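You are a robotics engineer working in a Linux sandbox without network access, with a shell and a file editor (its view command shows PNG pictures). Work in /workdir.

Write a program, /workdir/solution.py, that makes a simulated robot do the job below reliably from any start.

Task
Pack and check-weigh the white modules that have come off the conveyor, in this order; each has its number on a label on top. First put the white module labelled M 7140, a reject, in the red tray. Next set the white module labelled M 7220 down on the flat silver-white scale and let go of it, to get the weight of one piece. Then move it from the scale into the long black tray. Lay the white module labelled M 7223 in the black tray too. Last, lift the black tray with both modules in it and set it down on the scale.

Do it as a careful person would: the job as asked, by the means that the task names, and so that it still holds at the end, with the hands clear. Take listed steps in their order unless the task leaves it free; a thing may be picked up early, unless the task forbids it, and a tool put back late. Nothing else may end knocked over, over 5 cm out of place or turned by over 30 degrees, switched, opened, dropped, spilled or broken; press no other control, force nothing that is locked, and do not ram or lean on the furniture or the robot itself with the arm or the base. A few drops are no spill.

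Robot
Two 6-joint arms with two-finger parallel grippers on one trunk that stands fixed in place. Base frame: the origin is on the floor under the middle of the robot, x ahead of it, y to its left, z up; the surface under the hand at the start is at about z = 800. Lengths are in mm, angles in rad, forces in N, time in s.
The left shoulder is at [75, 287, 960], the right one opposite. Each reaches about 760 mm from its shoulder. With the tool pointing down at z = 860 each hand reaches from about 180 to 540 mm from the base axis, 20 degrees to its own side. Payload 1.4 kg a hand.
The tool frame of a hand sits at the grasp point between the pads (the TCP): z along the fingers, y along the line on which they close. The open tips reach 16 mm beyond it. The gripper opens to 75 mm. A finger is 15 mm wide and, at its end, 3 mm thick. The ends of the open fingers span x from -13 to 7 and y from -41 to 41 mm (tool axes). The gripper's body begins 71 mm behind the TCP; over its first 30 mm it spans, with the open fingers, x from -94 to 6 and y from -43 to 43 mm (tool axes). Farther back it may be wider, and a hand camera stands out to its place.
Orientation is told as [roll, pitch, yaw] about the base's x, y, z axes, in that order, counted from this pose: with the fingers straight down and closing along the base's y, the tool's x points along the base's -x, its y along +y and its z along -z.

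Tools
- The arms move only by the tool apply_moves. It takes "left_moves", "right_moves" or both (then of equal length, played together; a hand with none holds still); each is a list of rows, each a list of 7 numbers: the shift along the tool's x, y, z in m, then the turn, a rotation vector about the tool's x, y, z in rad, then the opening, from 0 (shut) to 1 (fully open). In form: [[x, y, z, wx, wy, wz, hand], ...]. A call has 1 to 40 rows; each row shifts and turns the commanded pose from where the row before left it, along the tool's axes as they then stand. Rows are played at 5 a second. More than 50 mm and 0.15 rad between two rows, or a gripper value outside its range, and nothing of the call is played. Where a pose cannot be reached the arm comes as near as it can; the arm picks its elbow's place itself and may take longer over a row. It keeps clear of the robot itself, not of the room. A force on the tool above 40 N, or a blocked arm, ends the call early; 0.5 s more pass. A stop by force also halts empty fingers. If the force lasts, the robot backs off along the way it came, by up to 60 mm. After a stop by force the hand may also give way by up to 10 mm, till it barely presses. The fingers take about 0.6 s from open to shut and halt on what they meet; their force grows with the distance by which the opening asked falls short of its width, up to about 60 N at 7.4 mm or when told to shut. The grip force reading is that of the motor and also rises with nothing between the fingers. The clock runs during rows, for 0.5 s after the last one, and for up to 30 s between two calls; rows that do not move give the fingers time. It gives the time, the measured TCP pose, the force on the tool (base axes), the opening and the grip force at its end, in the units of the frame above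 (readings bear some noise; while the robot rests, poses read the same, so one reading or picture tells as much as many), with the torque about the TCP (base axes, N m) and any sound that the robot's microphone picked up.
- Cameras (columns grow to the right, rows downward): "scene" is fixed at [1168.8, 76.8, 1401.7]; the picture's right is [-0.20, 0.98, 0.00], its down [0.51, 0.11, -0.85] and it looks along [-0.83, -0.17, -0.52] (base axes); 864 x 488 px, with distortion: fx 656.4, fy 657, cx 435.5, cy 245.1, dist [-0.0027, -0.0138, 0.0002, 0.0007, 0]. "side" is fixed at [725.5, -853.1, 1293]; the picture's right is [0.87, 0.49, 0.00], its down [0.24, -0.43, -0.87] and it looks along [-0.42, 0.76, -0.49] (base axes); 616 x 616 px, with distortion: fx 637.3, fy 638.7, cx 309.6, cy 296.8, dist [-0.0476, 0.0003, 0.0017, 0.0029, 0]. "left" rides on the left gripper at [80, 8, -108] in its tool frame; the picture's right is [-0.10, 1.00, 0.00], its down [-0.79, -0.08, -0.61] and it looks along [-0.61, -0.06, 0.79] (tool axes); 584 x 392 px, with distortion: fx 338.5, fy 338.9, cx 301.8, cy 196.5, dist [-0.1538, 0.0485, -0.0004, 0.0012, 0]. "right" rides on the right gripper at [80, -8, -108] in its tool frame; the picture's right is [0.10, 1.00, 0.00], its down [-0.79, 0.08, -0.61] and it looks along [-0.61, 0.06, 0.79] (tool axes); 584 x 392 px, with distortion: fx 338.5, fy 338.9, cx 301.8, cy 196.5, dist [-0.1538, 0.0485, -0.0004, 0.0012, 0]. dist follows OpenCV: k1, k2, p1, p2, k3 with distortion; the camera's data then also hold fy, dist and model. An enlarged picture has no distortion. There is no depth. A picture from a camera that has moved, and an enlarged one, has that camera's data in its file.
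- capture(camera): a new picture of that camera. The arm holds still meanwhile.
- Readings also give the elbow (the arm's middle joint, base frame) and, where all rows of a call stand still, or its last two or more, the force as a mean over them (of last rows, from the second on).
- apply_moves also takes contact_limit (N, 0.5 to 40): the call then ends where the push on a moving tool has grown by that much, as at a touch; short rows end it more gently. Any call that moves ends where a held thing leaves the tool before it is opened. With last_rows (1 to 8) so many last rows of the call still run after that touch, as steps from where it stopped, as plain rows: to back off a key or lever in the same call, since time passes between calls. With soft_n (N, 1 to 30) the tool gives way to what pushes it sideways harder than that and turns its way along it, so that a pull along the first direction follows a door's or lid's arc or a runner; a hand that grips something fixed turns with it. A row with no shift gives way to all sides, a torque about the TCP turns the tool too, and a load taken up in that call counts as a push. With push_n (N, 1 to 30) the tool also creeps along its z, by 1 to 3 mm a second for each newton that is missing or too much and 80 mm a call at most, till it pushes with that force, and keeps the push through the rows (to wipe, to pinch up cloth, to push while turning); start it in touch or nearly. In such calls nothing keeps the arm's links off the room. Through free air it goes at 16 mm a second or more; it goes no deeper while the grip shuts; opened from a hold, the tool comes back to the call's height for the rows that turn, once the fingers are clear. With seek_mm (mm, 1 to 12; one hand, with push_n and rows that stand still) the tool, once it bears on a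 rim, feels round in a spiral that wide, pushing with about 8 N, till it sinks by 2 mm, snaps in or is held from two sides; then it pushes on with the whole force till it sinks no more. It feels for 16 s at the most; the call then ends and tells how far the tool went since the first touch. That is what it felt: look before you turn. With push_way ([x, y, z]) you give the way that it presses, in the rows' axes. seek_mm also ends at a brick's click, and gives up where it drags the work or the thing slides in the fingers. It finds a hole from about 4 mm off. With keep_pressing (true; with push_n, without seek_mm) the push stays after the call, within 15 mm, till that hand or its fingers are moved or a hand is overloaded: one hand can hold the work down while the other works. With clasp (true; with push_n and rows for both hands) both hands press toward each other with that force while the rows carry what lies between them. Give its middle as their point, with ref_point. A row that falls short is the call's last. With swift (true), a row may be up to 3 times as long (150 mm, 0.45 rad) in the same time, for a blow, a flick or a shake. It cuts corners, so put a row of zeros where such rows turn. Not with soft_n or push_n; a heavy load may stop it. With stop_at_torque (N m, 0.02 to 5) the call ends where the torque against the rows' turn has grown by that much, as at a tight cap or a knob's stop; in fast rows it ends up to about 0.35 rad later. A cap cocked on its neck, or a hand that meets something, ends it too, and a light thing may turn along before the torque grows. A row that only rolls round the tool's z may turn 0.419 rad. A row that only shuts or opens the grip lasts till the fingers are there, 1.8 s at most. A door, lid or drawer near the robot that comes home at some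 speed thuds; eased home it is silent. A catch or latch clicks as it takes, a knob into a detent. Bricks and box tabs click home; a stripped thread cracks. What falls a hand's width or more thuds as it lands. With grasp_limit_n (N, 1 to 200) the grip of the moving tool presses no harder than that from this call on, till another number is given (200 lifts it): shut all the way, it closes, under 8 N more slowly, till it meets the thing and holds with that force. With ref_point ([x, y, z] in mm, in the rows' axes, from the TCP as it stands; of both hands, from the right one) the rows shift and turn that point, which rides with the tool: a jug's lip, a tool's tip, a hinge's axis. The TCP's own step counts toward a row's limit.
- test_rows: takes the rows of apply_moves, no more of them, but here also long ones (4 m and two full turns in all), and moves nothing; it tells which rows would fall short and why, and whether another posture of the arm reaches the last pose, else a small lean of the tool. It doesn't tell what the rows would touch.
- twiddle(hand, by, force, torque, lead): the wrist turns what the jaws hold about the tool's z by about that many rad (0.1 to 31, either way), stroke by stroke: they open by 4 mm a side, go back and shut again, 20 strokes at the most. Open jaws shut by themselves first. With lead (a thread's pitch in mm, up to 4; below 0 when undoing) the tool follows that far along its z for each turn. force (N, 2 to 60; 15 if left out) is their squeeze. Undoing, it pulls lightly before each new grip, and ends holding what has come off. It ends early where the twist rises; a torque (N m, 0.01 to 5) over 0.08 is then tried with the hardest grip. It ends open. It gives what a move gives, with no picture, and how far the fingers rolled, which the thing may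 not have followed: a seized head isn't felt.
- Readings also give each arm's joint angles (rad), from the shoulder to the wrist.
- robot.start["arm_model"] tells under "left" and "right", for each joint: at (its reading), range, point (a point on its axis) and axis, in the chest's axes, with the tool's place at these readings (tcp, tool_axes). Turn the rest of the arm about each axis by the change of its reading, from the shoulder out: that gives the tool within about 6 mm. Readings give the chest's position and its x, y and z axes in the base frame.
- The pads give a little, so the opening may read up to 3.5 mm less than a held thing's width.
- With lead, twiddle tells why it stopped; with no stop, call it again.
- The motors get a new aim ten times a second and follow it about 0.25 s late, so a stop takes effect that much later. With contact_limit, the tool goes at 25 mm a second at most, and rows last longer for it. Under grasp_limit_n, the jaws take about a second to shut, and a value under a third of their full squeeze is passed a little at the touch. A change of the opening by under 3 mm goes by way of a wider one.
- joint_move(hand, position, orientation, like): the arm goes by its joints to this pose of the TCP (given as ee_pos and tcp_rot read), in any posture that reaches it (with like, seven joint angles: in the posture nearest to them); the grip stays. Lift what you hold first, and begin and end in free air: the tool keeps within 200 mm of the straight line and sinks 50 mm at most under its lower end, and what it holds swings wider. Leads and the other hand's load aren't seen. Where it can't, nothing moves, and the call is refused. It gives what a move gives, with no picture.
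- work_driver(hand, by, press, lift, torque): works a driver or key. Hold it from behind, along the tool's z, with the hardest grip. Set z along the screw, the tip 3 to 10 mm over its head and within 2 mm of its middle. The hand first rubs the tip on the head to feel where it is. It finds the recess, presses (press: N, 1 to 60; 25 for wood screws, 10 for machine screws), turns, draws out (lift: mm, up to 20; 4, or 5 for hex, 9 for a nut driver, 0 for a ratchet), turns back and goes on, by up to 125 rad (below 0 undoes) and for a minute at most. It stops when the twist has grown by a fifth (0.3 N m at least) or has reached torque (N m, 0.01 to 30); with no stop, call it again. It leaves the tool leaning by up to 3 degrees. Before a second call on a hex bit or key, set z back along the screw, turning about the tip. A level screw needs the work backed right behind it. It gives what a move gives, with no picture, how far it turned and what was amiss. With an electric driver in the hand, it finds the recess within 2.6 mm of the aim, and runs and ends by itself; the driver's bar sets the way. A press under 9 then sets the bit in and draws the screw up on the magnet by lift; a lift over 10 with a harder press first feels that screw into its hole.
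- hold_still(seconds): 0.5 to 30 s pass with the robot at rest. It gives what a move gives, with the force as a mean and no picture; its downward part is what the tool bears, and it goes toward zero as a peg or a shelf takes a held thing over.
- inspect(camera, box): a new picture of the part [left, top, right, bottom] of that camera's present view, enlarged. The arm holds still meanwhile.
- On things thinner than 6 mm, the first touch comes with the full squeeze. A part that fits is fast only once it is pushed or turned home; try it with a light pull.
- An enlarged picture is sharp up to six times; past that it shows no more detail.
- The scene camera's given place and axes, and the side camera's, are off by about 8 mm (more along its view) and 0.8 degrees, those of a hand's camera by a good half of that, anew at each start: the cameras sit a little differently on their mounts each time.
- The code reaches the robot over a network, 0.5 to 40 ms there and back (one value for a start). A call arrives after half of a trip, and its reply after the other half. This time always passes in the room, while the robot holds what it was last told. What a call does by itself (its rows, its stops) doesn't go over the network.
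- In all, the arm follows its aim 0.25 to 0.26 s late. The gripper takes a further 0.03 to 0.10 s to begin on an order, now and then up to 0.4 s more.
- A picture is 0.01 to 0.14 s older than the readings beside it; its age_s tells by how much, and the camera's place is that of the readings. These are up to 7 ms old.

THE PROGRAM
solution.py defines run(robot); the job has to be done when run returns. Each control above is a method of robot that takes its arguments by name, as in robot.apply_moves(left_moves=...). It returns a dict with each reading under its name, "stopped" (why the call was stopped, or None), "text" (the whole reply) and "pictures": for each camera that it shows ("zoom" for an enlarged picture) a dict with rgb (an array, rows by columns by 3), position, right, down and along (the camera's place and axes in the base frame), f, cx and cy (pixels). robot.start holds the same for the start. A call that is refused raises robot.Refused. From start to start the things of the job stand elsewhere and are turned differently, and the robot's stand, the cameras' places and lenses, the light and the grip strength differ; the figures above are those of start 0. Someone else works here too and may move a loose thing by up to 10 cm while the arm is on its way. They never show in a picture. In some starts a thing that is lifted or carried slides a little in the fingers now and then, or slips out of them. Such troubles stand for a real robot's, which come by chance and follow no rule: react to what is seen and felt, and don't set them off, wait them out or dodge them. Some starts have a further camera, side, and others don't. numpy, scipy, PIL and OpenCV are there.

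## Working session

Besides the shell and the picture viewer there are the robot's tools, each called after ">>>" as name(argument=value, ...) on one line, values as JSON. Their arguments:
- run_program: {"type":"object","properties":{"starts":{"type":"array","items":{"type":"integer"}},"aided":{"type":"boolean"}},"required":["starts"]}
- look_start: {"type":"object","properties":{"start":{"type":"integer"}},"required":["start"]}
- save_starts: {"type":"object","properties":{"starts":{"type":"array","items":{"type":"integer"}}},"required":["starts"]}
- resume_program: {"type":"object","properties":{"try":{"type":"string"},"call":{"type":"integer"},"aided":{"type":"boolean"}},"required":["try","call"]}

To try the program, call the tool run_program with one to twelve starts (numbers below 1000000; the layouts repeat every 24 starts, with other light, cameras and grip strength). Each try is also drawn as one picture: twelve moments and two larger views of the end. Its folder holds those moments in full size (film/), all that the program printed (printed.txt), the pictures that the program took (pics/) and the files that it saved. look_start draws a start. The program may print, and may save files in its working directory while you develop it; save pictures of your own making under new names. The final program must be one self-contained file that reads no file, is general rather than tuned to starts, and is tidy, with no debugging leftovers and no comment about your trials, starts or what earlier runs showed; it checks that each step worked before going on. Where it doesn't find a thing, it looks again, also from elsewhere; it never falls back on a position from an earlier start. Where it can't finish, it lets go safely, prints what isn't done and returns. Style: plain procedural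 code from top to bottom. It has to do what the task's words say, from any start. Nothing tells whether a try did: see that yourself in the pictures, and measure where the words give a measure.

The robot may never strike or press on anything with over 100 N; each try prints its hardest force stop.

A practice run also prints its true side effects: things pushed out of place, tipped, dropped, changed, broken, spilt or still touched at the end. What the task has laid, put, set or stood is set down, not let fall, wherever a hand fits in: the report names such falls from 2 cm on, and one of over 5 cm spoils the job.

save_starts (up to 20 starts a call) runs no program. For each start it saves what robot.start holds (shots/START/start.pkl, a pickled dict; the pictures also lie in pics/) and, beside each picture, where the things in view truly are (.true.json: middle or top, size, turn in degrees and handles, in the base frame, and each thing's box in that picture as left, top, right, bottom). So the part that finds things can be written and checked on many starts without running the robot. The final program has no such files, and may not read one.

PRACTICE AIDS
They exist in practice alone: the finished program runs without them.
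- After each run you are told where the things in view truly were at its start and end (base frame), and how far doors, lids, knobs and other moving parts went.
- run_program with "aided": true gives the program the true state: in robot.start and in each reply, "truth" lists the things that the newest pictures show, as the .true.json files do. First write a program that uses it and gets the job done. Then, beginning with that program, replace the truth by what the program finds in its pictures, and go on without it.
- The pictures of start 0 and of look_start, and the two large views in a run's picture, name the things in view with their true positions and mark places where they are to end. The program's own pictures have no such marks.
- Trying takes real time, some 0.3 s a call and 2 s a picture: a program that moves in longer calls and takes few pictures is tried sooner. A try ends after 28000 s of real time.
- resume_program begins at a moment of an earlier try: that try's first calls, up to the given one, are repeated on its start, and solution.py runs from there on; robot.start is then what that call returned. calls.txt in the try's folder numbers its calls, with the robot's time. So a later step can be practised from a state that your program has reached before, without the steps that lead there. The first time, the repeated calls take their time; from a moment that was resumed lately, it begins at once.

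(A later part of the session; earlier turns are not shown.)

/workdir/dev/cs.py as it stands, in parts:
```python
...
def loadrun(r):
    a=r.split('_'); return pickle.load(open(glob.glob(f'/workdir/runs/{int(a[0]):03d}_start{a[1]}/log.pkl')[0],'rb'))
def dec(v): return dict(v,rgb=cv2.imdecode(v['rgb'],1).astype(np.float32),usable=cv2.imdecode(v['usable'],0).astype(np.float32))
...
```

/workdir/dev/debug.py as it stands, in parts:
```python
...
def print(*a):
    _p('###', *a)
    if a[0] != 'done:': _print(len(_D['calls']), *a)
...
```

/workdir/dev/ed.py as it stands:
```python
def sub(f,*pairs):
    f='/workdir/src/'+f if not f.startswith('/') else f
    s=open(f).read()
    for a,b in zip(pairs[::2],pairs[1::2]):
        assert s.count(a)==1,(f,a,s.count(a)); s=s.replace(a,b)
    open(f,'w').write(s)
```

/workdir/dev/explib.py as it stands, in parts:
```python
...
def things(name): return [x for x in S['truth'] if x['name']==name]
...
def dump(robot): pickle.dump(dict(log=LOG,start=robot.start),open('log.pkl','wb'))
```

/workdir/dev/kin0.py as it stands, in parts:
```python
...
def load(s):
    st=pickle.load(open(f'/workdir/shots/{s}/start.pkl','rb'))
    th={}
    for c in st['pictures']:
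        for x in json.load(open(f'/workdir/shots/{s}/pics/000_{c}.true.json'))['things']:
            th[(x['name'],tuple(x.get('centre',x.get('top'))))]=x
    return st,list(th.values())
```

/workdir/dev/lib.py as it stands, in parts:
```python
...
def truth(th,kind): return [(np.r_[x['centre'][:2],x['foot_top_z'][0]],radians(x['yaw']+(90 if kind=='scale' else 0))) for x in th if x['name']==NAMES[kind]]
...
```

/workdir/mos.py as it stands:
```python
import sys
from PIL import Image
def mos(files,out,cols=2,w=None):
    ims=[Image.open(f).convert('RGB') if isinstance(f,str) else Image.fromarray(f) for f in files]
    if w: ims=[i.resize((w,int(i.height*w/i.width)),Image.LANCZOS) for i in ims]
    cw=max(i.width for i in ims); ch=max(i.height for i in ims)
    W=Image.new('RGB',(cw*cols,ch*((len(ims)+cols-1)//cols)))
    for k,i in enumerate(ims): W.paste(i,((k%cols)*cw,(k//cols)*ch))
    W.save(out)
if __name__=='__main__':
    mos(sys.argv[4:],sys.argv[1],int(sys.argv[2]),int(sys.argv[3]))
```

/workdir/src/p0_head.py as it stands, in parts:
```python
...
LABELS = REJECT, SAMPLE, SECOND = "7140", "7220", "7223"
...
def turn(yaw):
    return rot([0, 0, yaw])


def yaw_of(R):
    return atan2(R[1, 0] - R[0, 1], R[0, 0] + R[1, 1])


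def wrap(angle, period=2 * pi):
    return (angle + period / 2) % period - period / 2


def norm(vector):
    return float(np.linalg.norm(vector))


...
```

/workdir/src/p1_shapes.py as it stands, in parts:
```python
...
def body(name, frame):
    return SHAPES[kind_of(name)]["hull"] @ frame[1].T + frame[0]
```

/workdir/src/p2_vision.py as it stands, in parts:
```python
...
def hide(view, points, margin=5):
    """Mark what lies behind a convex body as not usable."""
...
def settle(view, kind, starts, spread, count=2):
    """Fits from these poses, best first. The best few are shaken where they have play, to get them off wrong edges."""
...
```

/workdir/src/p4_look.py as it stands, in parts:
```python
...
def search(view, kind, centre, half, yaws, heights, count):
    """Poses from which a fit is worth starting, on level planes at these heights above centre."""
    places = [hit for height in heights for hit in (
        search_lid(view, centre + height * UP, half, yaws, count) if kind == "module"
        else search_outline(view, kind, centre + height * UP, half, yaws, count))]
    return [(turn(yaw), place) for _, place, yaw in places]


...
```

```bash
cd /workdir; cat src/p6_job.py
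```

```text
# ---------------------------------------------------------------- holding and letting go

def holds(job):
    return job.load is not None and job.reading[job.hand + "_grip_width"] > 1.5


def take_hold(job, name, least, most):
    """Shut the fingers on a thing of this width, and keep where it was taken and how it sits in them."""
    width = set_fingers(job, job.hand, 0)
    if not least < width < most:
        raise Setback(f"the fingers did not shut on {title(name)}")
    tool = pose(job, job.hand)
    job.load = SimpleNamespace(name=name, origin=tool, seat=relative(tool, job.things[name]))


def let_go(job):
    """Open the hand and draw it back along its fingers."""
    hand, opening = job.hand, 1.0
    if job.load:
        p, R = combine(pose(job, hand), job.load.seat)
        p[2] = min(p[2], TABLE + 18)
        remember(job, job.load.name, (p, turn(yaw_of(R))))
        opening = 0.4 if job.load.name == "black" else 1.0
    job.load = None
    set_fingers(job, hand, opening)
    start = pose(job, hand)
    go(job, hand, backed(start, 40), backed(start, 90), pace=14)


def recover(job):
    """After a setback: set down what is still held where it came from, and clear the hand."""
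    try:
        play(job, job.hand, [np.zeros(6)] * 3)
        if holds(job):
            origin = job.load.origin
            if norm(pose(job, job.hand)[0] - origin[0]) > 15:
                p, R = pose(job, job.hand)
                height = max(p[2], origin[0][2] + 48)
                go(job, job.hand, (np.r_[p[:2], height], R), (np.r_[origin[0][:2], height], origin[1]), pace=15)
                arrive(job, job.hand, raised(origin, 30), pace=15)
            touch_down(job, job.hand, origin, 25)
    except Setback as setback:
        print("while setting down:", setback)
    for _ in range(2):
        try:
            if job.load is None and job.opening[job.hand] > 0 and pose(job, job.hand)[0][2] < TABLE + 70:
                go(job, job.hand, backed(pose(job, job.hand), 80), pace=14)
            elif job.load or job.opening[job.hand] == 0:
                let_go(job)
            return
        except Setback as setback:
            print("while clearing the hand:", setback)


# ---------------------------------------------------------------- moving a module

def pick_module(job, hand, label, grasp):
    """Line the open hand up over the module, following it till it lies still, and take it."""
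    take_turn(job, hand)
    job.opening[hand] = 1.0
    travel(job, hand, backed(combine(job.things[label], grasp), 90))
    for look in range(12):
        before = job.things[label]
        found = sight_module(job, take_view(job, hand), label)
        if found is None:
            lose(job, label)
        take = combine(note(job, hand, label, found), grasp)
        if not can_reach(job, hand, take, backed(take, 40)):
            raise Setback(f"{title(label)} needs another grasp")
        off, askew = relative(take, pose(job, hand))
        askew, slack = norm(rotvec(askew)), 1 + look / 8
        still = look > 0 and norm(job.things[label][0] - before[0]) < 5 * slack
        if still and off[2] > -55 and abs(off[0]) < 4 * slack and abs(off[1]) < 1.8 * slack and askew < 0.03 * slack:
            break
        go(job, hand, backed(take, 40 if norm(off[:2]) < 20 and askew < 0.2 else 90), pace=20)
    else:
        raise Setback(f"could not line up with {title(label)}")
    go(job, hand, take, pace=12)
    if relative(take, pose(job, hand))[0][2] < -4:
        go(job, hand, take, pace=12)
    if relative(take, pose(job, hand))[0][2] < -8:
        raise Setback(f"the fingers did not get round {title(label)}")
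    take_hold(job, label, 56, 66)


def view_with_load(job):
    """A view from the hand that carries. It shows how a module sits in the fingers; the load is masked."""
    if not holds(job):
        raise Setback(f"{title(job.load.name)} slipped out of the fingers")
    tool, view = pose(job, job.hand), take_view(job, job.hand)
    t, R = combine(tool, job.load.seat)
    if job.load.name != "black":
        swings = [rot(angle * tool[1][:, 1]) for angle in (0, -0.15, 0.15, -0.35, 0.35)]
        starts = [(S @ R, tool[0] + S @ (t - tool[0]) - sunk * UP) for S in swings for sunk in (0, 8)]
        found = settle(view, "module", starts, [10, 4, 10, 0.04, 0.2, 0.04])[0]
        if found["rating"] > 0.3:
            t, R = found["t"], found["R"]
            job.load.seat = relative(tool, (t, R))
    hide(view, body(job.load.name, (t, R)), 8)
    return view


def tool_for(job, goal, planned):
    """The pose of the hand that puts its module at goal, as level as the arm can hold it there."""
    seat = job.load.seat
    level = goal[1] @ seat[1].T
    choices = [planned @ rot(share * rotvec(planned.T @ level)) for share in (1, 0.5, 0)]
    for R in choices + [planned @ rot([0, -more, 0]) for more in (0.07, 0.14)]:
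        tool = goal[0] - R @ seat[0], R
        tool = raised(tool, goal[0][2] + 1 - body(job.load.name, combine(tool, seat))[:, 2].min())
        if R[2, 2] < -0.64 and can_reach(job, job.hand, tool, raised(tool, 40)):
            return tool
    raise Setback(f"{title(job.load.name)} needs another grasp")


def lay_module(job, name, berth, grasp, level):
    """Carry the held module low over the table to a tray or the scale and set it down there."""
    hand = job.hand
    over = 48 - FLOORS[name][0]
    near, blind = False, 0
    for _ in range(8):
        goal = combine(job.things[name], berth)
        put = tool_for(job, goal, goal[1] @ grasp[1])
        job.level[hand] = level
        hover = raised(put, over)
        if not near:
            back = vantage(job, hand, hover, name)[0] - hover[0]
            hover = hover[0] + back * min(1, 60 / max(norm(back), 1)), hover[1]
        arrive(job, hand, hover, within=4 if near else 7, pace=22)
        before = job.things[name]
        spread = [3, 3, 2, 0.01, 0.01, 0.03] if near else [25, 25, 3, 0.012, 0.012, 0.2]
        found = sight_place(job, view_with_load(job), name, spread, 0 if near else 120)
        blind = blind + 1 if found is None else 0
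        if blind == 2:
            raise Setback(f"{title(name)} is not in sight")
        moved = 0 if blind else norm(note(job, hand, name, found, False)[0] - before[0])
        if near and not blind and moved < 8:
            goal = combine(job.things[name], berth)
            put = tool_for(job, goal, goal[1] @ grasp[1])
            arrive(job, hand, raised(put, over - 10), within=4, pace=12)
            if norm((pose(job, hand)[0] - put[0])[:2]) > 8:
                break
            if touch_down(job, hand, put, 22) < 10:
                return let_go(job)
            go(job, hand, raised(pose(job, hand), 35), pace=12)
        near = not near and moved < 25
    raise Setback(f"could not set the module down in {title(name)}")


def is_laid(job, label, name):
    """Whether the module under the hand is seen to lie flat in a tray or on the scale."""
    hand = job.hand
    job.packed.pop(label, None)
    view = take_view(job, hand)
    found = sight_module(job, view, label)
    if found is None:
        lose(job, label)
    module = note(job, hand, label, found, False)
    found = sight_place(job, view, name, [10, 10, 6, 0.03, 0.03, 0.1], 20)
    if found is None or found["rating"] < 0.4:
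        examine(job, name, hand)
    else:
        note(job, hand, name, found, False)
    laid = lies_on(module, job.things[name], name)
    if laid and name == "black":
        job.packed[label] = relative(job.things[name], module)
    return laid


def lift_module(job, label):
    on_scale = lies_on(job.things[label], job.things["scale"], "scale")
    arrive(job, job.hand, raised(pose(job, job.hand), 32 if on_scale else 48), within=8, pace=12)
    view_with_load(job)


def move_module(job, label, name):
    job.packed.pop(label, None)
    plan, measured_by = None, None
    for _ in range(3):
        plan = plan_move(job, job.things[label], job.things[name], berths(job, label, name))
        if measured_by is not None and (plan is None or plan[0] == measured_by):
            break
        hand, grasp, berth = plan or (None, None, None)
        examine(job, name, hand, plan and combine(combine(job.things[name], berth), grasp))
        measured_by, level = job.hand, job.level[job.hand]
    if plan is None:
        (hand, grasp, berth), stop = plan_halfway(job, label, name)
        pick_module(job, hand, label, grasp)
        lift_module(job, label)
        put = combine(combine(stop, berth), grasp)
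        arrive(job, hand, raised(put, 55), pace=22)
        touch_down(job, hand, raised(put, 10), 30)
        let_go(job)
        raise Setback(f"{title(label)} has to change hands")
    hand, grasp, berth = plan
    pick_module(job, hand, label, grasp)
    lift_module(job, label)
    lay_module(job, name, berth, grasp, level)
    if not is_laid(job, label, name):
        raise Setback(f"{title(label)} does not lie flat in its place")


# ---------------------------------------------------------------- moving the black tray

def pull_tray(job):
    """Hook the shut fingers behind the near wall of the tray and draw it nearer, as far as there is room."""
    tray, way = job.things["black"], np.array([-1.0, 0, 0])
    distance = 0
    while distance < 150 and is_free(job, "black", (tray[0] + (distance + 15) * way, tray[1]), 6):
        distance += 15
        if plan_carry(job, (tray[0] + (distance - 20) * way, tray[1]), 20):
            break
    spot_in_tray = combine(tray, (np.array([gap_in_tray(job), np.copysign(25, invert(tray)[0][1]), 26]), DOWN))[0]
    for lean, hand in product(range(10, 41, 5), HANDS):
        hook = spot_in_tray, tool_rot(0, -radians(lean), wrap(yaw_of(tray[1]) + pi / 2, pi))
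        end = hook[0] + (distance + 25) * way, hook[1]
        if distance and can_reach(job, hand, hook, end, raised(hook, 45)):
            examine(job, "black", hand, hook)
            if job.hand != hand or norm(job.things["black"][0] - tray[0]) > 40:
                raise Setback("the black tray has moved")
            hook, end = (combine(job.things["black"], relative(tray, tool)) for tool in (hook, end))
            job.opening[hand] = 0
            arrive(job, hand, raised(hook, 45))
            if touch_down(job, hand, hook, 20) > 12:
                raise Setback("the fingers did not get into the black tray")
            height = pose(job, hand)[0][2] + 4
            go(job, hand, (np.r_[end[0][:2], height], end[1]), pace=10)
            go(job, hand, (pose(job, hand)[0] - 8 * way, end[1]), raised(end, 70), pace=14)
            remember(job, "black", (job.things["black"][0] + distance * way, tray[1]))
            job.opening[hand] = 1.0
            return


def pinch_tray(job, hand, pinch):
    """Take the tray by its near rim, one finger inside and one outside."""
    take_turn(job, hand)
    job.opening[hand] = 0.55
    travel(job, hand, backed(combine(job.things["black"], pinch), 90))
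    for look in range(6):
        before = job.things["black"]
        spread = [3, 12, 8, 0.04, 0.04, 0.07] if look == 0 else [2, 6, 4, 0.015, 0.015, 0.03]
        found = sight_place(job, take_view(job, hand), "black", spread, 0 if look else 30)
        if found is None or norm(found["t"] - before[0]) > 45:
            raise Setback("the black tray has moved")
        take = combine(note(job, hand, "black", found), pinch)
        off = relative(take, pose(job, hand))[0]
        if look > 0 and norm(job.things["black"][0] - before[0]) < 8 and norm(off[:2]) < 7:
            break
        arrive(job, hand, backed(take, 45), pace=20)
    else:
        raise Setback("could not line up with the black tray")
    go(job, hand, raised(take, 14), pace=12)
    if touch_down(job, hand, take, 20) > 12:
        raise Setback("the fingers did not get over the rim of the black tray")
    take_hold(job, "black", 1.5, 10)


def carry_tray(job, berth, pinch):
    """Lift the tray, bring it in toward the robot, then over the scale, and set it down on the pan."""
    hand, start = job.hand, pose(job, job.hand)
    lift = max(25, TABLE + 75 - start[0][2]) if lies_on(job.things["black"], job.things["scale"], "scale") else 52
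    arrive(job, hand, raised(start, lift), within=8, pace=8)
    view_with_load(job)
    put = combine(combine(job.things["scale"], berth), pinch)
    shift = put[0] - start[0]
    bend = start[0] + [min(shift[0], 0.3 * shift[0]), 0.3 * shift[1], lift]
    go(job, hand, (bend, start[1] @ rot(0.6 * rotvec(start[1].T @ put[1]))), pace=14)
    for _ in range(4):
        arrive(job, hand, raised(put, 36), within=6, pace=14)
        before = job.things["scale"]
        found = sight_place(job, view_with_load(job), "scale", [15, 15, 8, 0.04, 0.04, 0.1], 120)
        moved = 0 if found is None else norm((found["t"] - before[0])[:2])
        if found is not None:
            note(job, hand, "scale", found, False)
        goal = combine(job.things["scale"], berth)
        put = combine((goal[0], turn(yaw_of(goal[1]))), pinch)
        if moved < 25:
            break
    arrive(job, hand, raised(put, 30), within=6, pace=10)
    touch_down(job, hand, put, 30)
    let_go(job)


def check_load(job):
    """See from close by that both modules are in the black tray, and put back one that is not."""
    for label in (SAMPLE, SECOND):
        plan = plan_move(job, job.things[label], job.things["black"], berths(job, label, "black"))
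        if plan:
            take_turn(job, plan[0])
            travel(job, plan[0], backed(combine(job.things[label], plan[1]), 100))
        if not (plan and is_laid(job, label, "black")):
            move_module(job, label, "black")


def weigh_tray(job):
    if job.disturbed:
        examine(job, "black", job.hand)
        check_load(job)
    examine(job, "scale")
    carrier = job.hand
    examine(job, "black", carrier)
    if plan_carry(job, job.things["black"], 25) is None:
        pull_tray(job)
        examine(job, "black", carrier)
    plan = plan_carry(job, job.things["black"], 35)
    if plan is None:
        raise Setback("no hand reaches the rim of the black tray")
    hand, pinch, berth = plan
    pinch_tray(job, hand, pinch)
    job.disturbed = True
    carry_tray(job, berth, pinch)
    examine(job, "black", hand)
    x, y, _ = relative(combine(job.things["scale"], berth), job.things["black"])[0]
    if abs(x) > 40 or abs(y) > 25:
        raise Setback("the black tray does not stand on the pan")
    check_load(job)


# ---------------------------------------------------------------- the job

def survey(job):
    for hand in HANDS:
        park(job, hand)
    find(job, [REJECT, SAMPLE, SECOND, "red", "black", "scale"])
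    places = np.array([job.things[label][0] for label in (REJECT, SAMPLE, SECOND)])
    job.row = places[:, 1].min(), places[:, 1].max()
    job.front = min(body(name, job.things[name])[:, 0].min() for name in job.things) + 15


def weigh_module(job):
    move_module(job, SAMPLE, "scale")
    job.reading = job.robot.hold_still(seconds=2)


def attempt(job, step):
    for _ in range(7):
        try:
            step(job)
            return True
        except (Setback, job.robot.Refused) as setback:
            print("setback:", setback)
            recover(job)
    return False


def run(robot):
    start = robot.start
    job = SimpleNamespace(
        robot=robot, reading=start, hand="left", load=None, disturbed=False,
        things={}, packed={}, searches={},
        arms={hand: arm_model(start, hand) for hand in HANDS},
        mounts={hand: camera_mount(start, hand) for hand in HANDS},
        level={hand: np.eye(3) for hand in HANDS}, opening={hand: 1.0 for hand in HANDS})
    steps = [("find the modules, the trays and the scale", survey),
             (f"put M {REJECT} in the red tray", lambda job: move_module(job, REJECT, "red")),
             (f"weigh M {SAMPLE}", weigh_module),
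             (f"lay M {SAMPLE} in the black tray", lambda job: move_module(job, SAMPLE, "black")),
             (f"lay M {SECOND} in the black tray", lambda job: move_module(job, SECOND, "black")),
             ("set the black tray on the scale", weigh_tray)]
    while steps and attempt(job, steps[0][1]):
        print("done:", steps.pop(0)[0])
    attempt(job, lambda job: park(job, job.hand))
    for words, _ in steps:
        print("NOT done:", words)
```

```bash
cd /workdir/dev; for f in cs.py bp.py bm.py vw.py sm.py ed.py t5.py lib.py; do echo "--- $f"; cat $f; done; ls ../runs; ls ../runs/009_start4; nproc
```

```text
--- cs.py
from lib import *
def loadrun(r):
    a=r.split('_'); return pickle.load(open(glob.glob(f'/workdir/runs/{int(a[0]):03d}_start{a[1]}/log.pkl')[0],'rb'))
def dec(v): return dict(v,rgb=cv2.imdecode(v['rgb'],1).astype(np.float32),usable=cv2.imdecode(v['usable'],0).astype(np.float32))
def tilt(R): return np.degrees(rotvec(R@turn(-yaw_of(R))))[:2].round(1)
def case(r,n,kind=None):
    D=loadrun(r) if isinstance(r,str) else r
    for c in D['cases']:
        if c[0]==n and (kind is None or c[1]==kind): return dec(c[2]),c[3]
def q(f): return f"r{f['rating']:.2f} s{f['score']:.2f} v{f['seen']:.2f} t {f['t'].round()} yaw {np.degrees(yaw_of(f['R'])):.0f} tilt {tilt(f['R'])}" if f else 'NONE'
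--- bp.py
from cs import *
kinds=sys.argv[1].split(','); ims=[]; N=0
for r in sys.argv[2:]:
  D=loadrun(r)
  for n,k,v,a in D['cases']:
    if k!='place' or a[0] not in kinds: continue
    v=dec(v); kind,job,args=a[:3]; res=a[-1]; N+=1
    if isinstance(job,tuple): job,args=SimpleNamespace(things={kind:job},load=SimpleNamespace(name='black')),([25,25,15,.08,.08,.2],130,True) if a[3]==130 else a[2:4]
    fr,reach=job.things[kind],args[1]
    th=[c[2]['truth'] for c in D['calls'][:n] if c[2].get('truth') and truth(c[2]['truth'],kind)]
    T=truth(th[-1],kind)[0] if th else (fr[0],0)
    t0=time.time(); f=sight_place(job,v,kind,*args)
    dy=f and np.degrees(wrap(yaw_of(f['R'])-T[1],SHAPES[kind]['period']))
    if f is None or res is None or f['rating']<.42 or norm(f['t']-res['t'])>6 or norm(f['t']-T[0])>40 or abs(dy)>12:
        print(r,n,kind,reach,q(f),f and f"err {(f['t']-T[0]).round()} {dy:.0f}",'| was',res and f"r{res['rating']:.2f} {(res['t']-T[0]).round()}")
        im=draw(v,[(kind,f)] if f else []); cv2.putText(im,f'{r} {n}',(5,20),0,.7,(255,255,0),2); ims.append((f['rating'] if f else 0,im))
print(N,'cases'); ims.sort(key=lambda a:a[0])
if ims: mos([a[1] for a in ims[:12]],f'../pics/{kinds[0]}.png',3,520)
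--- bm.py
from cs import *
import collections
C=collections.Counter()
for r in sys.argv[1:]:
  D=loadrun(r)
  for n,k,v,a in D['cases']:
    if k!='module': continue
    v=dec(v); label,(t,R)=a[:2]; res=a[-1]
    f=res or settle(v,'module',[(R,t)],[25,25,15,.1,.1,.3])[0]
    num=read_number(v,f['R'],f['t']); lk=likeness(v,'module',f['R'],f['t']); ps=pixel_size(v,f['R'],f['t']+f['R']@[-13,-11,30])
    C[(round(float(ps.max())*4)/4,'ok' if num==label else 'none' if num is None else 'WRONG')]+=1
    if lk<.85 or num not in(label,None): print(r,n,label,num,round(lk,2),ps.round(2),q(f))
print(sorted(C.items()))
--- vw.py
import pickle,glob,sys,cv2,numpy as np
sys.path.insert(0,'/workdir')
from mos import mos
a=sys.argv[1].split('_'); D=pickle.load(open(glob.glob(f'/workdir/runs/{int(a[0]):03d}_start{a[1]}/log.pkl')[0],'rb'))
sel=sys.argv[4:]; ims=[cv2.imdecode(np.frombuffer(j,np.uint8),1)[...,::-1] for n,k,r,j in D['views'] if str(n) in sel or k in sel or f'{n}{k[0]}' in sel]
for s in sel:
    if s[0]=='p': ims+=[cv2.imdecode(np.frombuffer(v['rgb'],np.uint8),1) for v in D['calls'][int(s[1:])-1][2]['pictures'].values()]
mos(ims,'/workdir/pics/a.png',int(sys.argv[2]),int(sys.argv[3]))
--- sm.py
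import sys,re,glob
for d in sorted(glob.glob(f'/workdir/runs/{int(sys.argv[1]):03d}_start*'),key=lambda d:int(d.split('start')[-1])):
    L=open(d+'/trace.txt').read().splitlines(); o=[]
    for l in L:
        n=l[1:l.index(' ')] if l[:1]=='[' else ''; b=l[l.find(']')+2:]
        if b.startswith('PICK'): w=b.split(); o.append(f'{w[1]}{w[2][0].upper()}{w[4]}')
        elif b.startswith('PINCH'): w=b.split(); o.append(f'PINCH{w[1][0].upper()}{w[3]}')
        elif b.startswith('PULL'): o.append('PULL')
        elif b.startswith('touch'):
            m=re.match(r'touch (\S+) xy \[(.*?), (.*?)\]',b); h,x,y=map(float,m.groups())
            if abs(h)>8 or max(abs(x),abs(y))>5: o.append(f'<{n}:touch {h:.0f} {x:.0f},{y:.0f}>')
        elif 'NONE' in b: o.append(f'<{n}:{b.split()[1]} NONE>')
        elif b.startswith('place') and float(b.split()[2][1:])<.38: o.append(f'<{n}:{b.split()[1]} {b.split()[2]}>')
        elif b.startswith('### setback'): o.append(f'<{n}:SETBACK>')
        elif b.startswith('spot') and b.split()[1] in('left','right'): o.append(f'<{n}:spot>')
    print(d.split('start')[-1],' '.join(o))
--- ed.py
def sub(f,*pairs):
    f='/workdir/src/'+f if not f.startswith('/') else f
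    s=open(f).read()
    for a,b in zip(pairs[::2],pairs[1::2]):
        assert s.count(a)==1,(f,a,s.count(a)); s=s.replace(a,b)
    open(f,'w').write(s)
--- t5.py
from lib import *
for s in range(24):
    st,th=load(s)
    job=SimpleNamespace(arms={h:arm_model(st,h) for h in HANDS},things={},packed={})
    ms=sorted(truth(th,'module'),key=lambda a:a[0][1])
    for n,m in zip((REJECT,SECOND,SAMPLE),ms): job.things[n]=(m[0],turn(m[1]))
    for k in('red','black','scale'):
        t=truth(th,k); job.things[k]=(t[0][0],turn(t[0][1])) if t else (np.array([600,-250 if s==3 else -150,800.]),turn(0))
    o=f'{s:2d}'; t0=time.time()
    for lab,d in((REJECT,'red'),(SAMPLE,'scale'),(SAMPLE,'black'),(SECOND,'black')):
        p=plan_move(job,job.things[lab],job.things[d],berths(job,lab,d))
        if p:
            o+=f" | {p[0][0]} {np.degrees(tilt_of(p[1][1]@DOWN)):2.0f} {abs(p[1][0][0]):2.0f}"+(f' at {p[2][0][0]:3.0f}' if d=='black' else ''); job.things[lab]=combine(job.things[d],p[2])
            if d=='black': job.packed[lab]=p[2]
        else: o+=' | NONE'
    p=plan_carry(job,job.things['black'],35); o+=f" | {p and (p[0][0], round(np.degrees(np.arcsin(abs(p[1][1][0,2])))))}"
    print(o,f'{time.time()-t0:.1f}s')
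--- lib.py
import glob,pickle,json,sys,time
sys.path.insert(0,'/workdir')
for _f in sorted(glob.glob('/workdir/src/p*.py')): exec(compile(open(_f).read(),_f,'exec'))
from lg import lg
from mos import mos
from kin0 import load
NAMES={'red':'reject tray','black':'parts tray','scale':'kitchen scale','module':'radio module'}
def truth(th,kind): return [(np.r_[x['centre'][:2],x['foot_top_z'][0]],radians(x['yaw']+(90 if kind=='scale' else 0))) for x in th if x['name']==NAMES[kind]]
def draw(v,things,im=None):
    if im is None: im=np.clip(v['rgb'],0,255).astype(np.uint8).copy(); im[v['usable']==0]=im[v['usable']==0]//2+np.uint8([0,0,60])
    for kind,f in things:
        _,uv,_,_=edge_points(v,SHAPES[kind] if isinstance(kind,str) else kind,f['R'],f['t'],True)
        for p in np.clip(uv,-9999,9999): cv2.circle(im,(int(p[0]*16),int(p[1]*16)),14,(0,230,0),-1,cv2.LINE_AA,4)
    return im
003_start0
004_start22
005_start22
006_start11
006_start20
006_start7
007_start0
008_start1
008_start2
008_start3
008_start4
008_start5
008_start6
009_start10
009_start11
009_start2
009_start4
009_start5
009_start7
009_start8
009_start9
calls.txt
film
film.png
log.pkl
pics
printed.txt
solution.py
trace.txt
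2
```

```bash
cd /workdir; sed -n 1,140p runs/009_start4/trace.txt | cut -c1-150
```

```text
[4 t=4]    -> black [613, 167, 800] 91 err [-17, 24, 0]
[5 t=4]    -> 7220 [442, 235, 800] -104 err [-21, 22, 0]
[6 t=4]    -> 7140 [419, -132, 800] -113 err [-17, 12, 0]
[7 t=4]    -> 7223 [461, 111, 800] 0 err [-19, 18, 0]
[8 t=4]    -> red [618, -93, 800] 179 
[9 t=4]    -> scale [507, 474, 800] 0 err [-23, 31, 0]
[9 t=4] spot scene ['7140', '7220', '7223', 'black', 'red', 'scale']
[9 t=4] ### done: find the modules, the trays and the scale
[11 t=16] place red r0.67 s0.68 v0.94 tilt [2.8, 3.9] shift [-2, -10, -5]
[11 t=16]    -> red [624, -109, 806] -95 err [-8, -13, 6]
[11 t=16] PICK 7140 right lean 35 [16, 0, 22]
[13 t=22] module 7140 r0.76 s0.78 v0.93 tilt [-1.0, 0.5]
[13 t=22]    -> 7140 [437, -146, 796] -117 err [1, -2, -4]
[15 t=24] module 7140 r0.76 s0.76 v1.00 tilt [-0.2, -0.0]
[15 t=24]    -> 7140 [437, -143, 797] -117 err [1, 1, -3]
[17 t=25] module 7140 r0.76 s0.76 v1.00 tilt [0.3, 0.1]
[17 t=25]    -> 7140 [437, -144, 796] -117 err [1, 0, -4]
[19 t=29] hold 7140 61.5 tool in thing [17.2, 2.4, 23.5]
[22 t=32] seat [19.0, -0.0, 23.6] lean 34.6 w 61.5 z 868.1
[25 t=38] seat [19.1, 0.0, 23.7] lean 34.6 w 61.5 z 883.1
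[25 t=38] place red r0.43 s0.51 v0.56 tilt [-0.1, -0.1] shift [4, 6, -3]
[25 t=38]    -> red [629, -103, 803] -95 err [-3, -7, 3]
[28 t=41] seat [19.0, 0.0, 23.6] lean 34.7 w 61.5 z 874.3
[28 t=41] place red r0.37 s0.49 v0.41 tilt [-0.1, -0.3] shift [0, 1, -1]
[28 t=41]    -> red [629, -102, 802] -95 err [-3, -6, 2]
[38 t=51] touch -7.7 xy [7, 2] F [2.2, 1.3, 2.0]
[38 t=51]    -> 7140 [636, -99, 799] 175 err [7, -5, -5]
[41 t=56] module 7140 r0.81 s0.81 v1.00 tilt [-0.2, -1.1]
[41 t=56]    -> 7140 [634, -101, 801] 175 err [6, -7, -3]
[41 t=56] place red r0.55 s0.60 v0.72 tilt [-0.3, -0.6] shift [1, 0, 2]
[41 t=56]    -> red [629, -102, 803] -95 err [-3, -6, 3]
[41 t=56] ### done: put M 7140 in the red tray
[45 t=65] place scale r0.74 s0.80 v0.77 tilt [2.0, -1.3] shift [28, -19, 0]
[45 t=65]    -> scale [532, 451, 798] 2 err [2, 8, -2]
[47 t=67] place scale r0.76 s0.80 v0.81 tilt [-0.1, -0.3] shift [1, -2, 1]
[47 t=67]    -> scale [533, 449, 798] 2 err [3, 6, -2]
[47 t=67] PICK 7220 left lean 15 [0, 0, 22]
[49 t=74] module 7220 r0.81 s0.84 v0.90 tilt [-0.7, -1.3]
[49 t=74]    -> 7220 [467, 214, 799] -103 err [4, 1, -1]
[51 t=75] module 7220 r0.69 s0.69 v1.00 tilt [-3.1, 0.4]
[51 t=75]    -> 7220 [467, 218, 800] -103 err [4, 5, 0]
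[53 t=76] module 7220 r0.68 s0.68 v1.00 tilt [0.4, 0.1]
[53 t=76]    -> 7220 [467, 218, 799] -103 err [4, 5, -1]
[55 t=77] module 7220 r0.68 s0.68 v1.00 tilt [-0.0, 0.2]
[55 t=77]    -> 7220 [467, 217, 799] -103 err [4, 4, -1]
[57 t=81] hold 7220 61.4 tool in thing [0.6, 0.3, 24.1]
[60 t=84] seat [-2.9, -0.5, 25.1] lean 11.0 w 61.4 z 873.4
[63 t=91] seat [-3.0, -0.3, 25.0] lean 11.1 w 61.4 z 873.1
[63 t=91] place scale r0.45 s0.75 v0.37 tilt [0.0, 0.1] shift [-3, -3, 0]
[63 t=91]    -> scale [529, 446, 798] 2 err [-1, 3, -2]
[65 t=94] seat [-2.9, -0.4, 25.2] lean 11.1 w 61.4 z 868.7
[65 t=94] place scale r0.47 s0.85 v0.28 tilt [-0.1, 0.1] shift [0, -4, 1]
[65 t=94]    -> scale [529, 442, 799] 2 err [-1, -1, -1]
[75 t=103] touch 1.2 xy [2, 0] F [-7.6, -2.2, -1.6]
[75 t=103]    -> 7220 [549, 442, 818] -178 err [3, 0, 0]
[78 t=108] module 7220 r0.72 s0.73 v0.99 tilt [0.3, -0.7]
[78 t=108]    -> 7220 [550, 444, 817] -178 err [4, 2, -1]
[78 t=108] place scale r0.56 s0.91 v0.42 tilt [0.1, -0.3] shift [5, 2, 0]
[78 t=108]    -> scale [535, 444, 799] 2 err [5, 1, -1]
[79 t=111] ### done: weigh M 7220
[81 t=114] place black r0.67 s0.70 v0.85 tilt [-1.6, -0.7] shift [18, -25, 14]
[81 t=114]    -> black [630, 145, 809] 92 err [0, 2, 9]
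[81 t=114] PICK 7220 left lean 25 [16, 0, 22]
[83 t=117] module 7220 r0.72 s0.72 v1.00 tilt [1.0, -0.7]
[83 t=117]    -> 7220 [550, 446, 816] -178 err [4, 4, -2]
[85 t=119] module 7220 r0.73 s0.73 v1.00 tilt [0.1, 0.1]
[85 t=119]    -> 7220 [552, 443, 816] -178 err [6, 1, -2]
[87 t=120] module 7220 r0.73 s0.73 v1.00 tilt [-0.0, -0.0]
[87 t=120]    -> 7220 [551, 443, 817] -178 err [5, 1, -1]
[89 t=124] hold 7220 61.7 tool in thing [15.9, -0.5, 23.1]
[92 t=126] seat [16.8, -0.4, 21.7] lean 25.2 w 61.7 z 875.0
[95 t=131] seat [16.5, -0.5, 21.5] lean 25.2 w 61.7 z 881.2
[95 t=131] place black r0.59 s0.69 v0.58 tilt [0.0, -0.0] shift [1, -5, -1]
[95 t=131]    -> black [631, 140, 808] 92 err [1, -3, 8]
[97 t=133] seat [16.6, -0.5, 21.5] lean 25.2 w 61.7 z 878.9
[97 t=133] place black r0.55 s0.70 v0.44 tilt [0.0, 0.1] shift [2, 0, 0]
[97 t=133]    -> black [632, 139, 808] 92 err [2, -4, 8]
[106 t=143] touch -7.2 xy [7, -1] F [-3.3, 0.2, 0.6]
[106 t=143]    -> 7220 [636, 213, 806] -178 err [6, -3, 2]
[109 t=147] module 7220 r0.76 s0.76 v1.00 tilt [-0.4, -0.4]
[109 t=147]    -> 7220 [633, 212, 808] -178 err [3, -4, 4]
[109 t=147] place black r0.63 s0.71 v0.66 tilt [-0.1, -0.3] shift [-1, 1, 1]
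[109 t=147]    -> black [631, 140, 809] 92 err [1, -3, 9]
[109 t=147] ### done: lay M 7220 in the black tray
[111 t=151] place black r0.60 s0.68 v0.67 tilt [-2.2, 0.8] shift [70, -14, -27]
[111 t=151]    -> black [704, 132, 788] 91 err [74, -11, -12]
[114 t=154] place black r0.56 s0.60 v0.83 tilt [-0.3, -1.9] shift [71, 25, 25]
[114 t=154]    -> black [770, 157, 805] 91 err [140, 14, 5]
[116 t=157] place black r0.49 s0.64 v0.43 tilt [0.5, 0.6] shift [-97, -28, -22]
[116 t=157]    -> black [674, 128, 783] 92 err [44, -15, -17]
[119 t=161] place black r0.60 s0.68 v0.65 tilt [1.3, -3.9] shift [75, -6, -24]
[119 t=161]    -> black [737, 118, 741] 94 err [107, -25, -59]
[119 t=161] ### setback: the black tray keeps moving
[123 t=166] place black r0.48 s0.55 v0.64 tilt [1.3, -1.0] shift [-54, -45, -13]
[123 t=166]    -> black [679, 68, 726] 94 err [49, -75, -74]
[126 t=169] place black r0.51 s0.52 v0.91 tilt [-2.7, -0.2] shift [2, 14, 2]
[126 t=169]    -> black [681, 92, 730] 90 err [51, -51, -70]
[126 t=169] PICK 7223 left lean 40 [-30, 0, 22]
[129 t=175] module 7223 r0.72 s0.73 v1.00 tilt [0.8, 5.4]
[129 t=175]    -> 7223 [481, 89, 807] 2 err [1, -4, 7]
[131 t=179] module 7223 r0.76 s0.76 v1.00 tilt [-0.8, -0.2]
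[131 t=179]    -> 7223 [482, 89, 806] 2 err [2, -4, 6]
[133 t=180] module 7223 r0.73 s0.73 v1.00 tilt [0.0, -0.3]
[133 t=180]    -> 7223 [483, 89, 806] 2 err [3, -4, 6]
[135 t=184] hold 7223 61.4 tool in thing [-29.0, -1.9, 23.0]
[138 t=187] seat [-27.2, 0.4, 22.2] lean 40.3 w 61.4 z 876.5
[141 t=194] ### setback: stopped in row 5 (left hand): the arm was blocked; the commanded pose is now the measured one
[150 t=207] touch 3.9 xy [6, -4] F [-0.1, 0.5, -0.8]
[150 t=207]    -> 7223 [488, 83, 811] 2 err [-1, -7, 11]
[154 t=213] place black r0.56 s0.61 v0.79 tilt [-1.4, -6.3] shift [135, 7, -12]
[154 t=213]    -> black [790, 104, 677] 95 err [120, -30, -123]
[156 t=215] place black r0.54 s0.57 v0.82 tilt [0.5, -0.6] shift [61, 3, 13]
[156 t=215]    -> black [848, 104, 686] 91 err [178, -30, -114]
[158 t=218] place black r0.48 s0.54 v0.64 tilt [1.4, -3.9] shift [-24, -114, 24]
[158 t=218]    -> black [809, -16, 691] 94 err [139, -150, -109]
[160 t=220] place black r0.47 s0.55 v0.57 tilt [3.0, -2.8] shift [-98, 93, 29]
[160 t=220]    -> black [700, 65, 700] 100 err [30, -69, -100]
[160 t=220] ### setback: the black tray keeps moving
[163 t=225] place black r0.45 s0.59 v0.41 tilt [-0.7, -0.7] shift [-124, 8, -11]
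[163 t=225]    -> black [573, 77, 689] 100 err [-97, -57, -111]
[166 t=228] place black r0.46 s0.56 v0.52 tilt [2.3, -0.5] shift [116, 33, -23]
[166 t=228]    -> black [687, 99, 663] 101 err [17, -35, -137]
[169 t=231] place black r0.51 s0.64 v0.48 tilt [0.1, -0.4] shift [-92, -72, -31]
[169 t=231]    -> black [593, 27, 632] 101 err [-77, -107, -168]
[171 t=234] place black r0.48 s0.60 v0.50 tilt [0.4, -0.8] shift [109, 32, 26]
[171 t=234]    -> black [698, 58, 655] 101 err [28, -76, -145]
[171 t=234] ### setback: the black tray keeps moving
[175 t=238] place black r0.51 s0.56 v0.76 tilt [0.2, -4.9] shift [22, 29, -12]
[175 t=238]    -> black [695, 86, 627] 101 err [25, -48, -173]
[175 t=238] ### setback: no hand can take module M 7223 to the black tray
[179 t=250] place black r0.58 s0.77 v0.39 tilt [0.1, 0.1] shift [-106, -63, -24]
[179 t=250]    -> black [590, 23, 603] 101 err [-80, -111, -197]
[181 t=253] place black r0.49 s0.58 v0.57 tilt [0.6, -1.0] shift [106, 72, -9]
[181 t=253]    -> black [690, 92, 590] 101 err [20, -42, -210]
[184 t=256] place black r0.54 s0.62 v0.64 tilt [1.5, -1.7] shift [11, -38, 37]
[184 t=256]    -> black [691, 46, 622] 102 err [21, -88, -178]
[187 t=258] place black r0.52 s0.75 v0.30 tilt [-0.5, -0.6] shift [-115, -3, -24]
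[187 t=258]    -> black [573, 45, 598] 102 err [-97, -89, -202]
[187 t=258] ### setback: the black tray keeps moving
[190 t=264] place black r0.47 s0.50 v0.80 tilt [-0.3, 3.2] shift [72, -70, -27]
```

```bash
cd /workdir/dev; python3 vw.py 9_4 2 780 81 109b 111 114
```

```text
(no output)
```

View /workdir/pics/a.png

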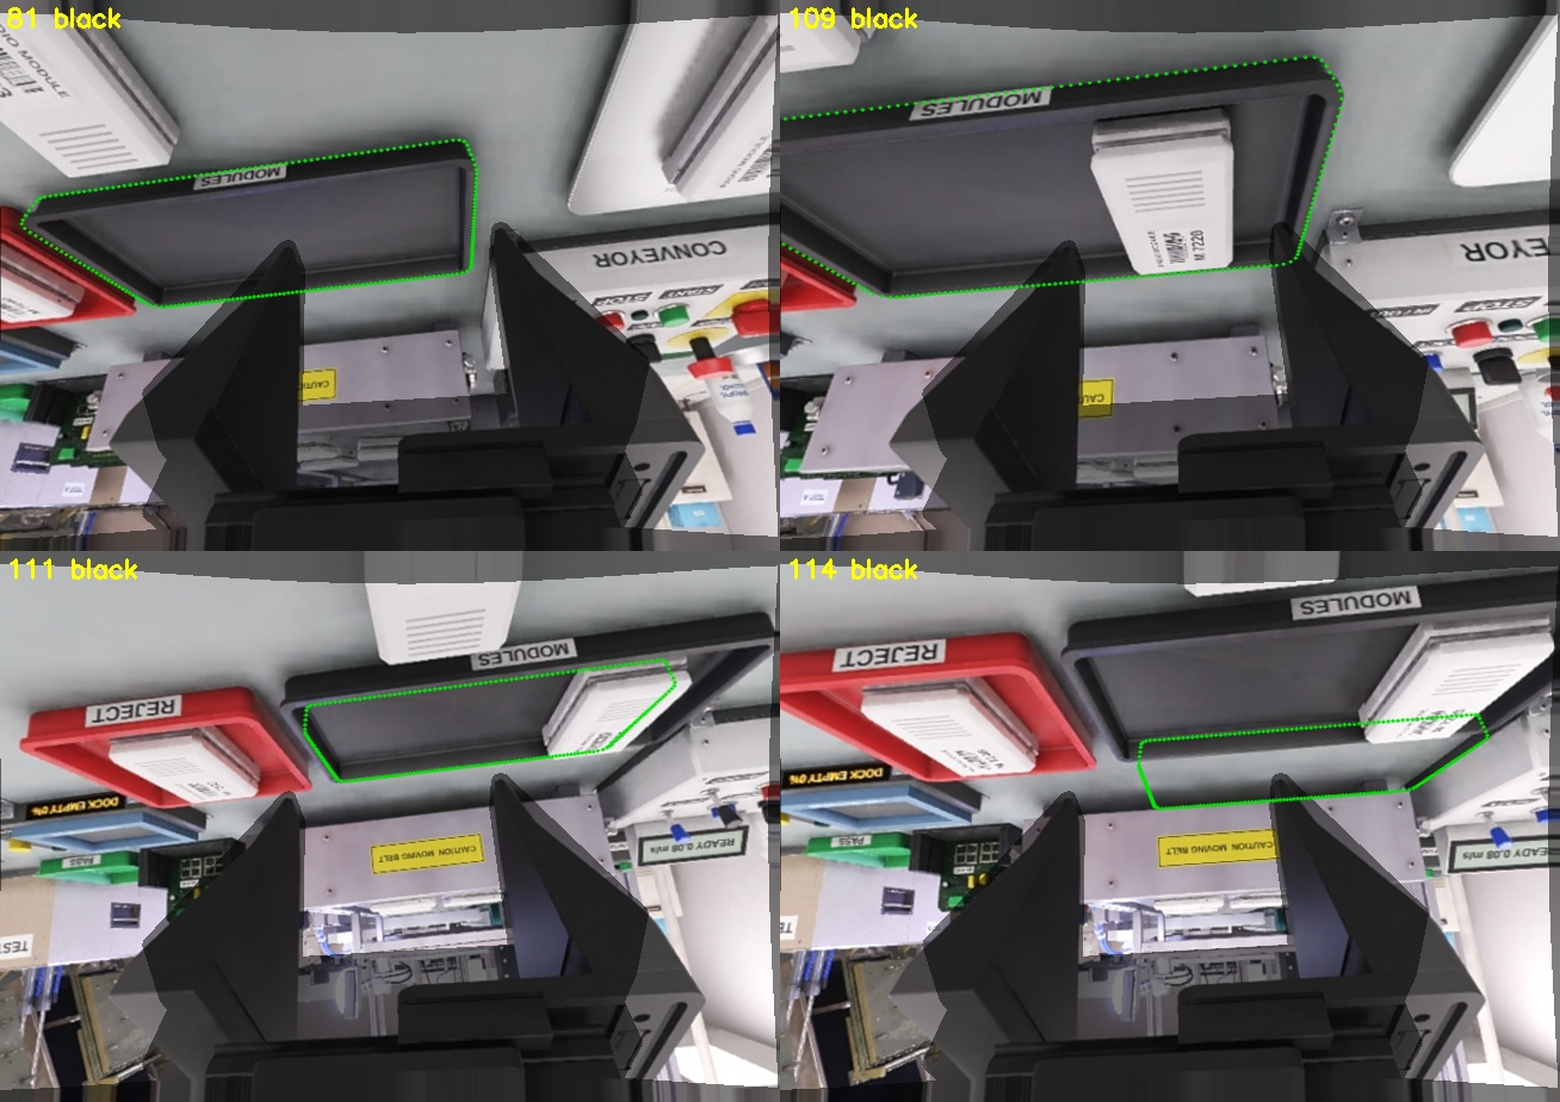

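```bash
cd /workdir/dev; cat > cand.py <<'EOF'
from cs import *
from multiprocessing import Pool
cv2.setNumThreads(1)
def work(r):
  out=[]; D=loadrun(r)
  for n,k,v,a in D.get('cases',[]):
    if k!='place' or (r=='9_4' and n>114): continue
    kind,job,args=a[:3]; res=a[-1]
    if isinstance(job,tuple): continue
    th=[c[2]['truth'] for c in D['calls'][:n] if c[2].get('truth') and truth(c[2]['truth'],kind)]
    if not th: continue
    T=truth(th[-1],kind)[0]; V=dec(v)
    for label in LABELS:
        if not job.load or job.load.name not in (label, "black"): hide(V, body(label, job.things[label]))
    t,R=job.things[kind]
    if norm(t-T[0])>60: t=T[0]
    yaws = yaw_of(R) + np.radians(np.arange(-32, 33, 4))
    starts=[(R,t),(R,T[0])]+search(V,kind,t,(130,130),yaws,(-24,-12,0,12,24),4)
    fits=settle(V,kind,starts,[25,25,15,.08,.08,.2],3)
    keep=[]
    for f in ([res] if res else [])+fits:
        if all(norm(f['t']-g['t'])>6 for g in keep) and f['score']>.25: keep.append(f)
    out.append(dict(r=r,n=n,kind=kind,args=args,load=job.load and job.load.name,T=T,prior=job.things[kind],fits=keep,view=dict(v,usable=cv2.imencode('.png',V['usable'].astype(np.uint8))[1])))
  pickle.dump(out,open(f'cand_{r}.pkl','wb')); return r,len(out)
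if __name__=='__main__':
    for x in Pool(2).imap_unordered(work,sys.argv[1:]): print(x,flush=True)
EOF
time python3 cand.py 8_1 8_2 8_3 8_4 8_5 8_6 9_2 9_4 9_5 9_7 9_8 9_9 9_10 9_11
```

```text
('8_2', 0)
('8_1', 0)
('8_3', 0)
('8_4', 0)
('8_5', 0)
('8_6', 0)
('9_4', 15)
('9_2', 32)
('9_5', 26)
('9_7', 24)
('9_8', 29)
('9_9', 28)
('9_10', 19)
('9_11', 25)
real	1m54.350s
user	3m21.978s
sys	0m1.131s
```

```bash
cd /workdir/dev; python3 - <<'EOF'
from ed import sub
sub('/workdir/dev/cand.py',"    if isinstance(job,tuple): continue\n","""    old=isinstance(job,tuple)
""","    T=truth(th[-1],kind)[0]; V=dec(v)\n","""    T=truth(th[-1],kind)[0]; V=dec(v)
    if old:
        args=a[2:4]; job=SimpleNamespace(things={kind:job},load=SimpleNamespace(name='black'))
        for m in truth(th[-1],'module'):
            if norm((m[0]-T[0])[:2])<110 and m[0][2]<825 and res: hide(V,body('module',(m[0]+res['t']-T[0],turn(m[1]))))
""")
EOF
time python3 cand.py 8_1 8_2 8_3 8_4 8_5 8_6
cat > c2.py <<'EOF'
from cs import *
C=[c for f in sorted(glob.glob('cand_*.pkl')) for c in pickle.load(open(f,'rb'))]
def off(c,f): return norm((f['t']-c['T'][0])*[1,1,.8])+3*abs(np.degrees(wrap(yaw_of(f['R'])-c['T'][1],pi/2 if c['kind']=='red' else pi)))
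EOF
python3 - <<'EOF'
from c2 import *
import collections
print(collections.Counter(c['kind'] for c in C))
rows=[]
for c in C:
    if c['kind']!='black': continue
    F=sorted(c['fits'],key=lambda f:-f['rating'])
    tr=[f for f in F if off(c,f)<50]; fa=[f for f in F if off(c,f)>=50]
    rows.append(((tr[0]['rating'] if tr else 0)-(fa[0]['rating'] if fa else 0),c['r'],c['n'],c['load'],tr and round(tr[0]['rating'],2),fa and (round(fa[0]['rating'],2),(fa[0]['t']-c['T'][0]).round())))
rows.sort(key=lambda r:r[0])
for r in rows[:25]: print(round(r[0],2),*r[1:])
print(np.percentile([r[0] for r in rows],[10,25,50,75]))
EOF
```

```text
('8_2', 21)
('8_1', 24)
('8_3', 33)
('8_4', 42)
('8_5', 19)
('8_6', 32)
Counter({'black': 213, 'scale': 86, 'red': 70})
-0.55 8_2 128 black [] (0.55, array([ 55., -12.,  17.]))
-0.19 8_2 130 black 0.26 (0.45, array([127.,  -3.,  25.]))
-0.17 8_2 110 black 0.31 (0.47, array([-117.,  -75.,   26.]))
-0.14 8_2 126 black 0.24 (0.38, array([104., -26., -28.]))
-0.12 9_4 114 None 0.45 (0.57, array([111., -14.,  25.]))
-0.11 8_4 324 black 0.47 (0.59, array([113., -21.,  14.]))
-0.1 9_2 157 None 0.5 (0.6, array([ -6., -45.,  23.]))
-0.09 9_11 131 7223 0.45 (0.55, array([78.,  7., 35.]))
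-0.06 8_4 299 black 0.53 (0.59, array([125.,  -4.,   6.]))
-0.06 9_8 188 None 0.39 (0.45, array([43., 92., -1.]))
-0.05 9_8 90 7220 0.62 (0.67, array([ 49., -93., -31.]))
-0.04 9_4 111 None 0.56 (0.6, array([ 72., -17., -18.]))
-0.04 9_9 167 7223 0.46 (0.49, array([ 62., 129.,  20.]))
-0.03 8_3 156 black 0.42 (0.46, array([50., 34., 27.]))
-0.02 9_8 106 None 0.65 (0.68, array([ 43., -76., -29.]))
-0.02 8_3 172 black 0.48 (0.5, array([ 47.,  -8., -19.]))
-0.02 9_9 170 7223 0.45 (np.float64(0.47), array([113., 127.,   6.]))
-0.01 9_7 127 7223 0.45 (0.46, array([134.,  18.,  -1.]))
-0.01 9_2 140 7223 0.48 (np.float64(0.49), array([112., 131.,   2.]))
-0.01 8_6 260 black 0.52 (0.53, array([ -4., -72.,   6.]))
-0.01 8_2 123 black 0.52 (0.53, array([ 40., -13.,  18.]))
-0.0 8_6 120 black 0.31 (0.31, array([66., 41., 30.]))
-0.0 9_2 101 7220 0.55 (0.55, array([ 27., -21.,  40.]))
-0.0 9_8 138 7223 0.49 (0.49, array([129., 124.,  -4.]))
-0.0 9_2 176 None 0.56 (0.56, array([-8., 46., 28.]))
[-0.00327204  0.0497317   0.09435774  0.16109175]
real	1m39.873s
user	2m50.811s
sys	0m1.308s
```

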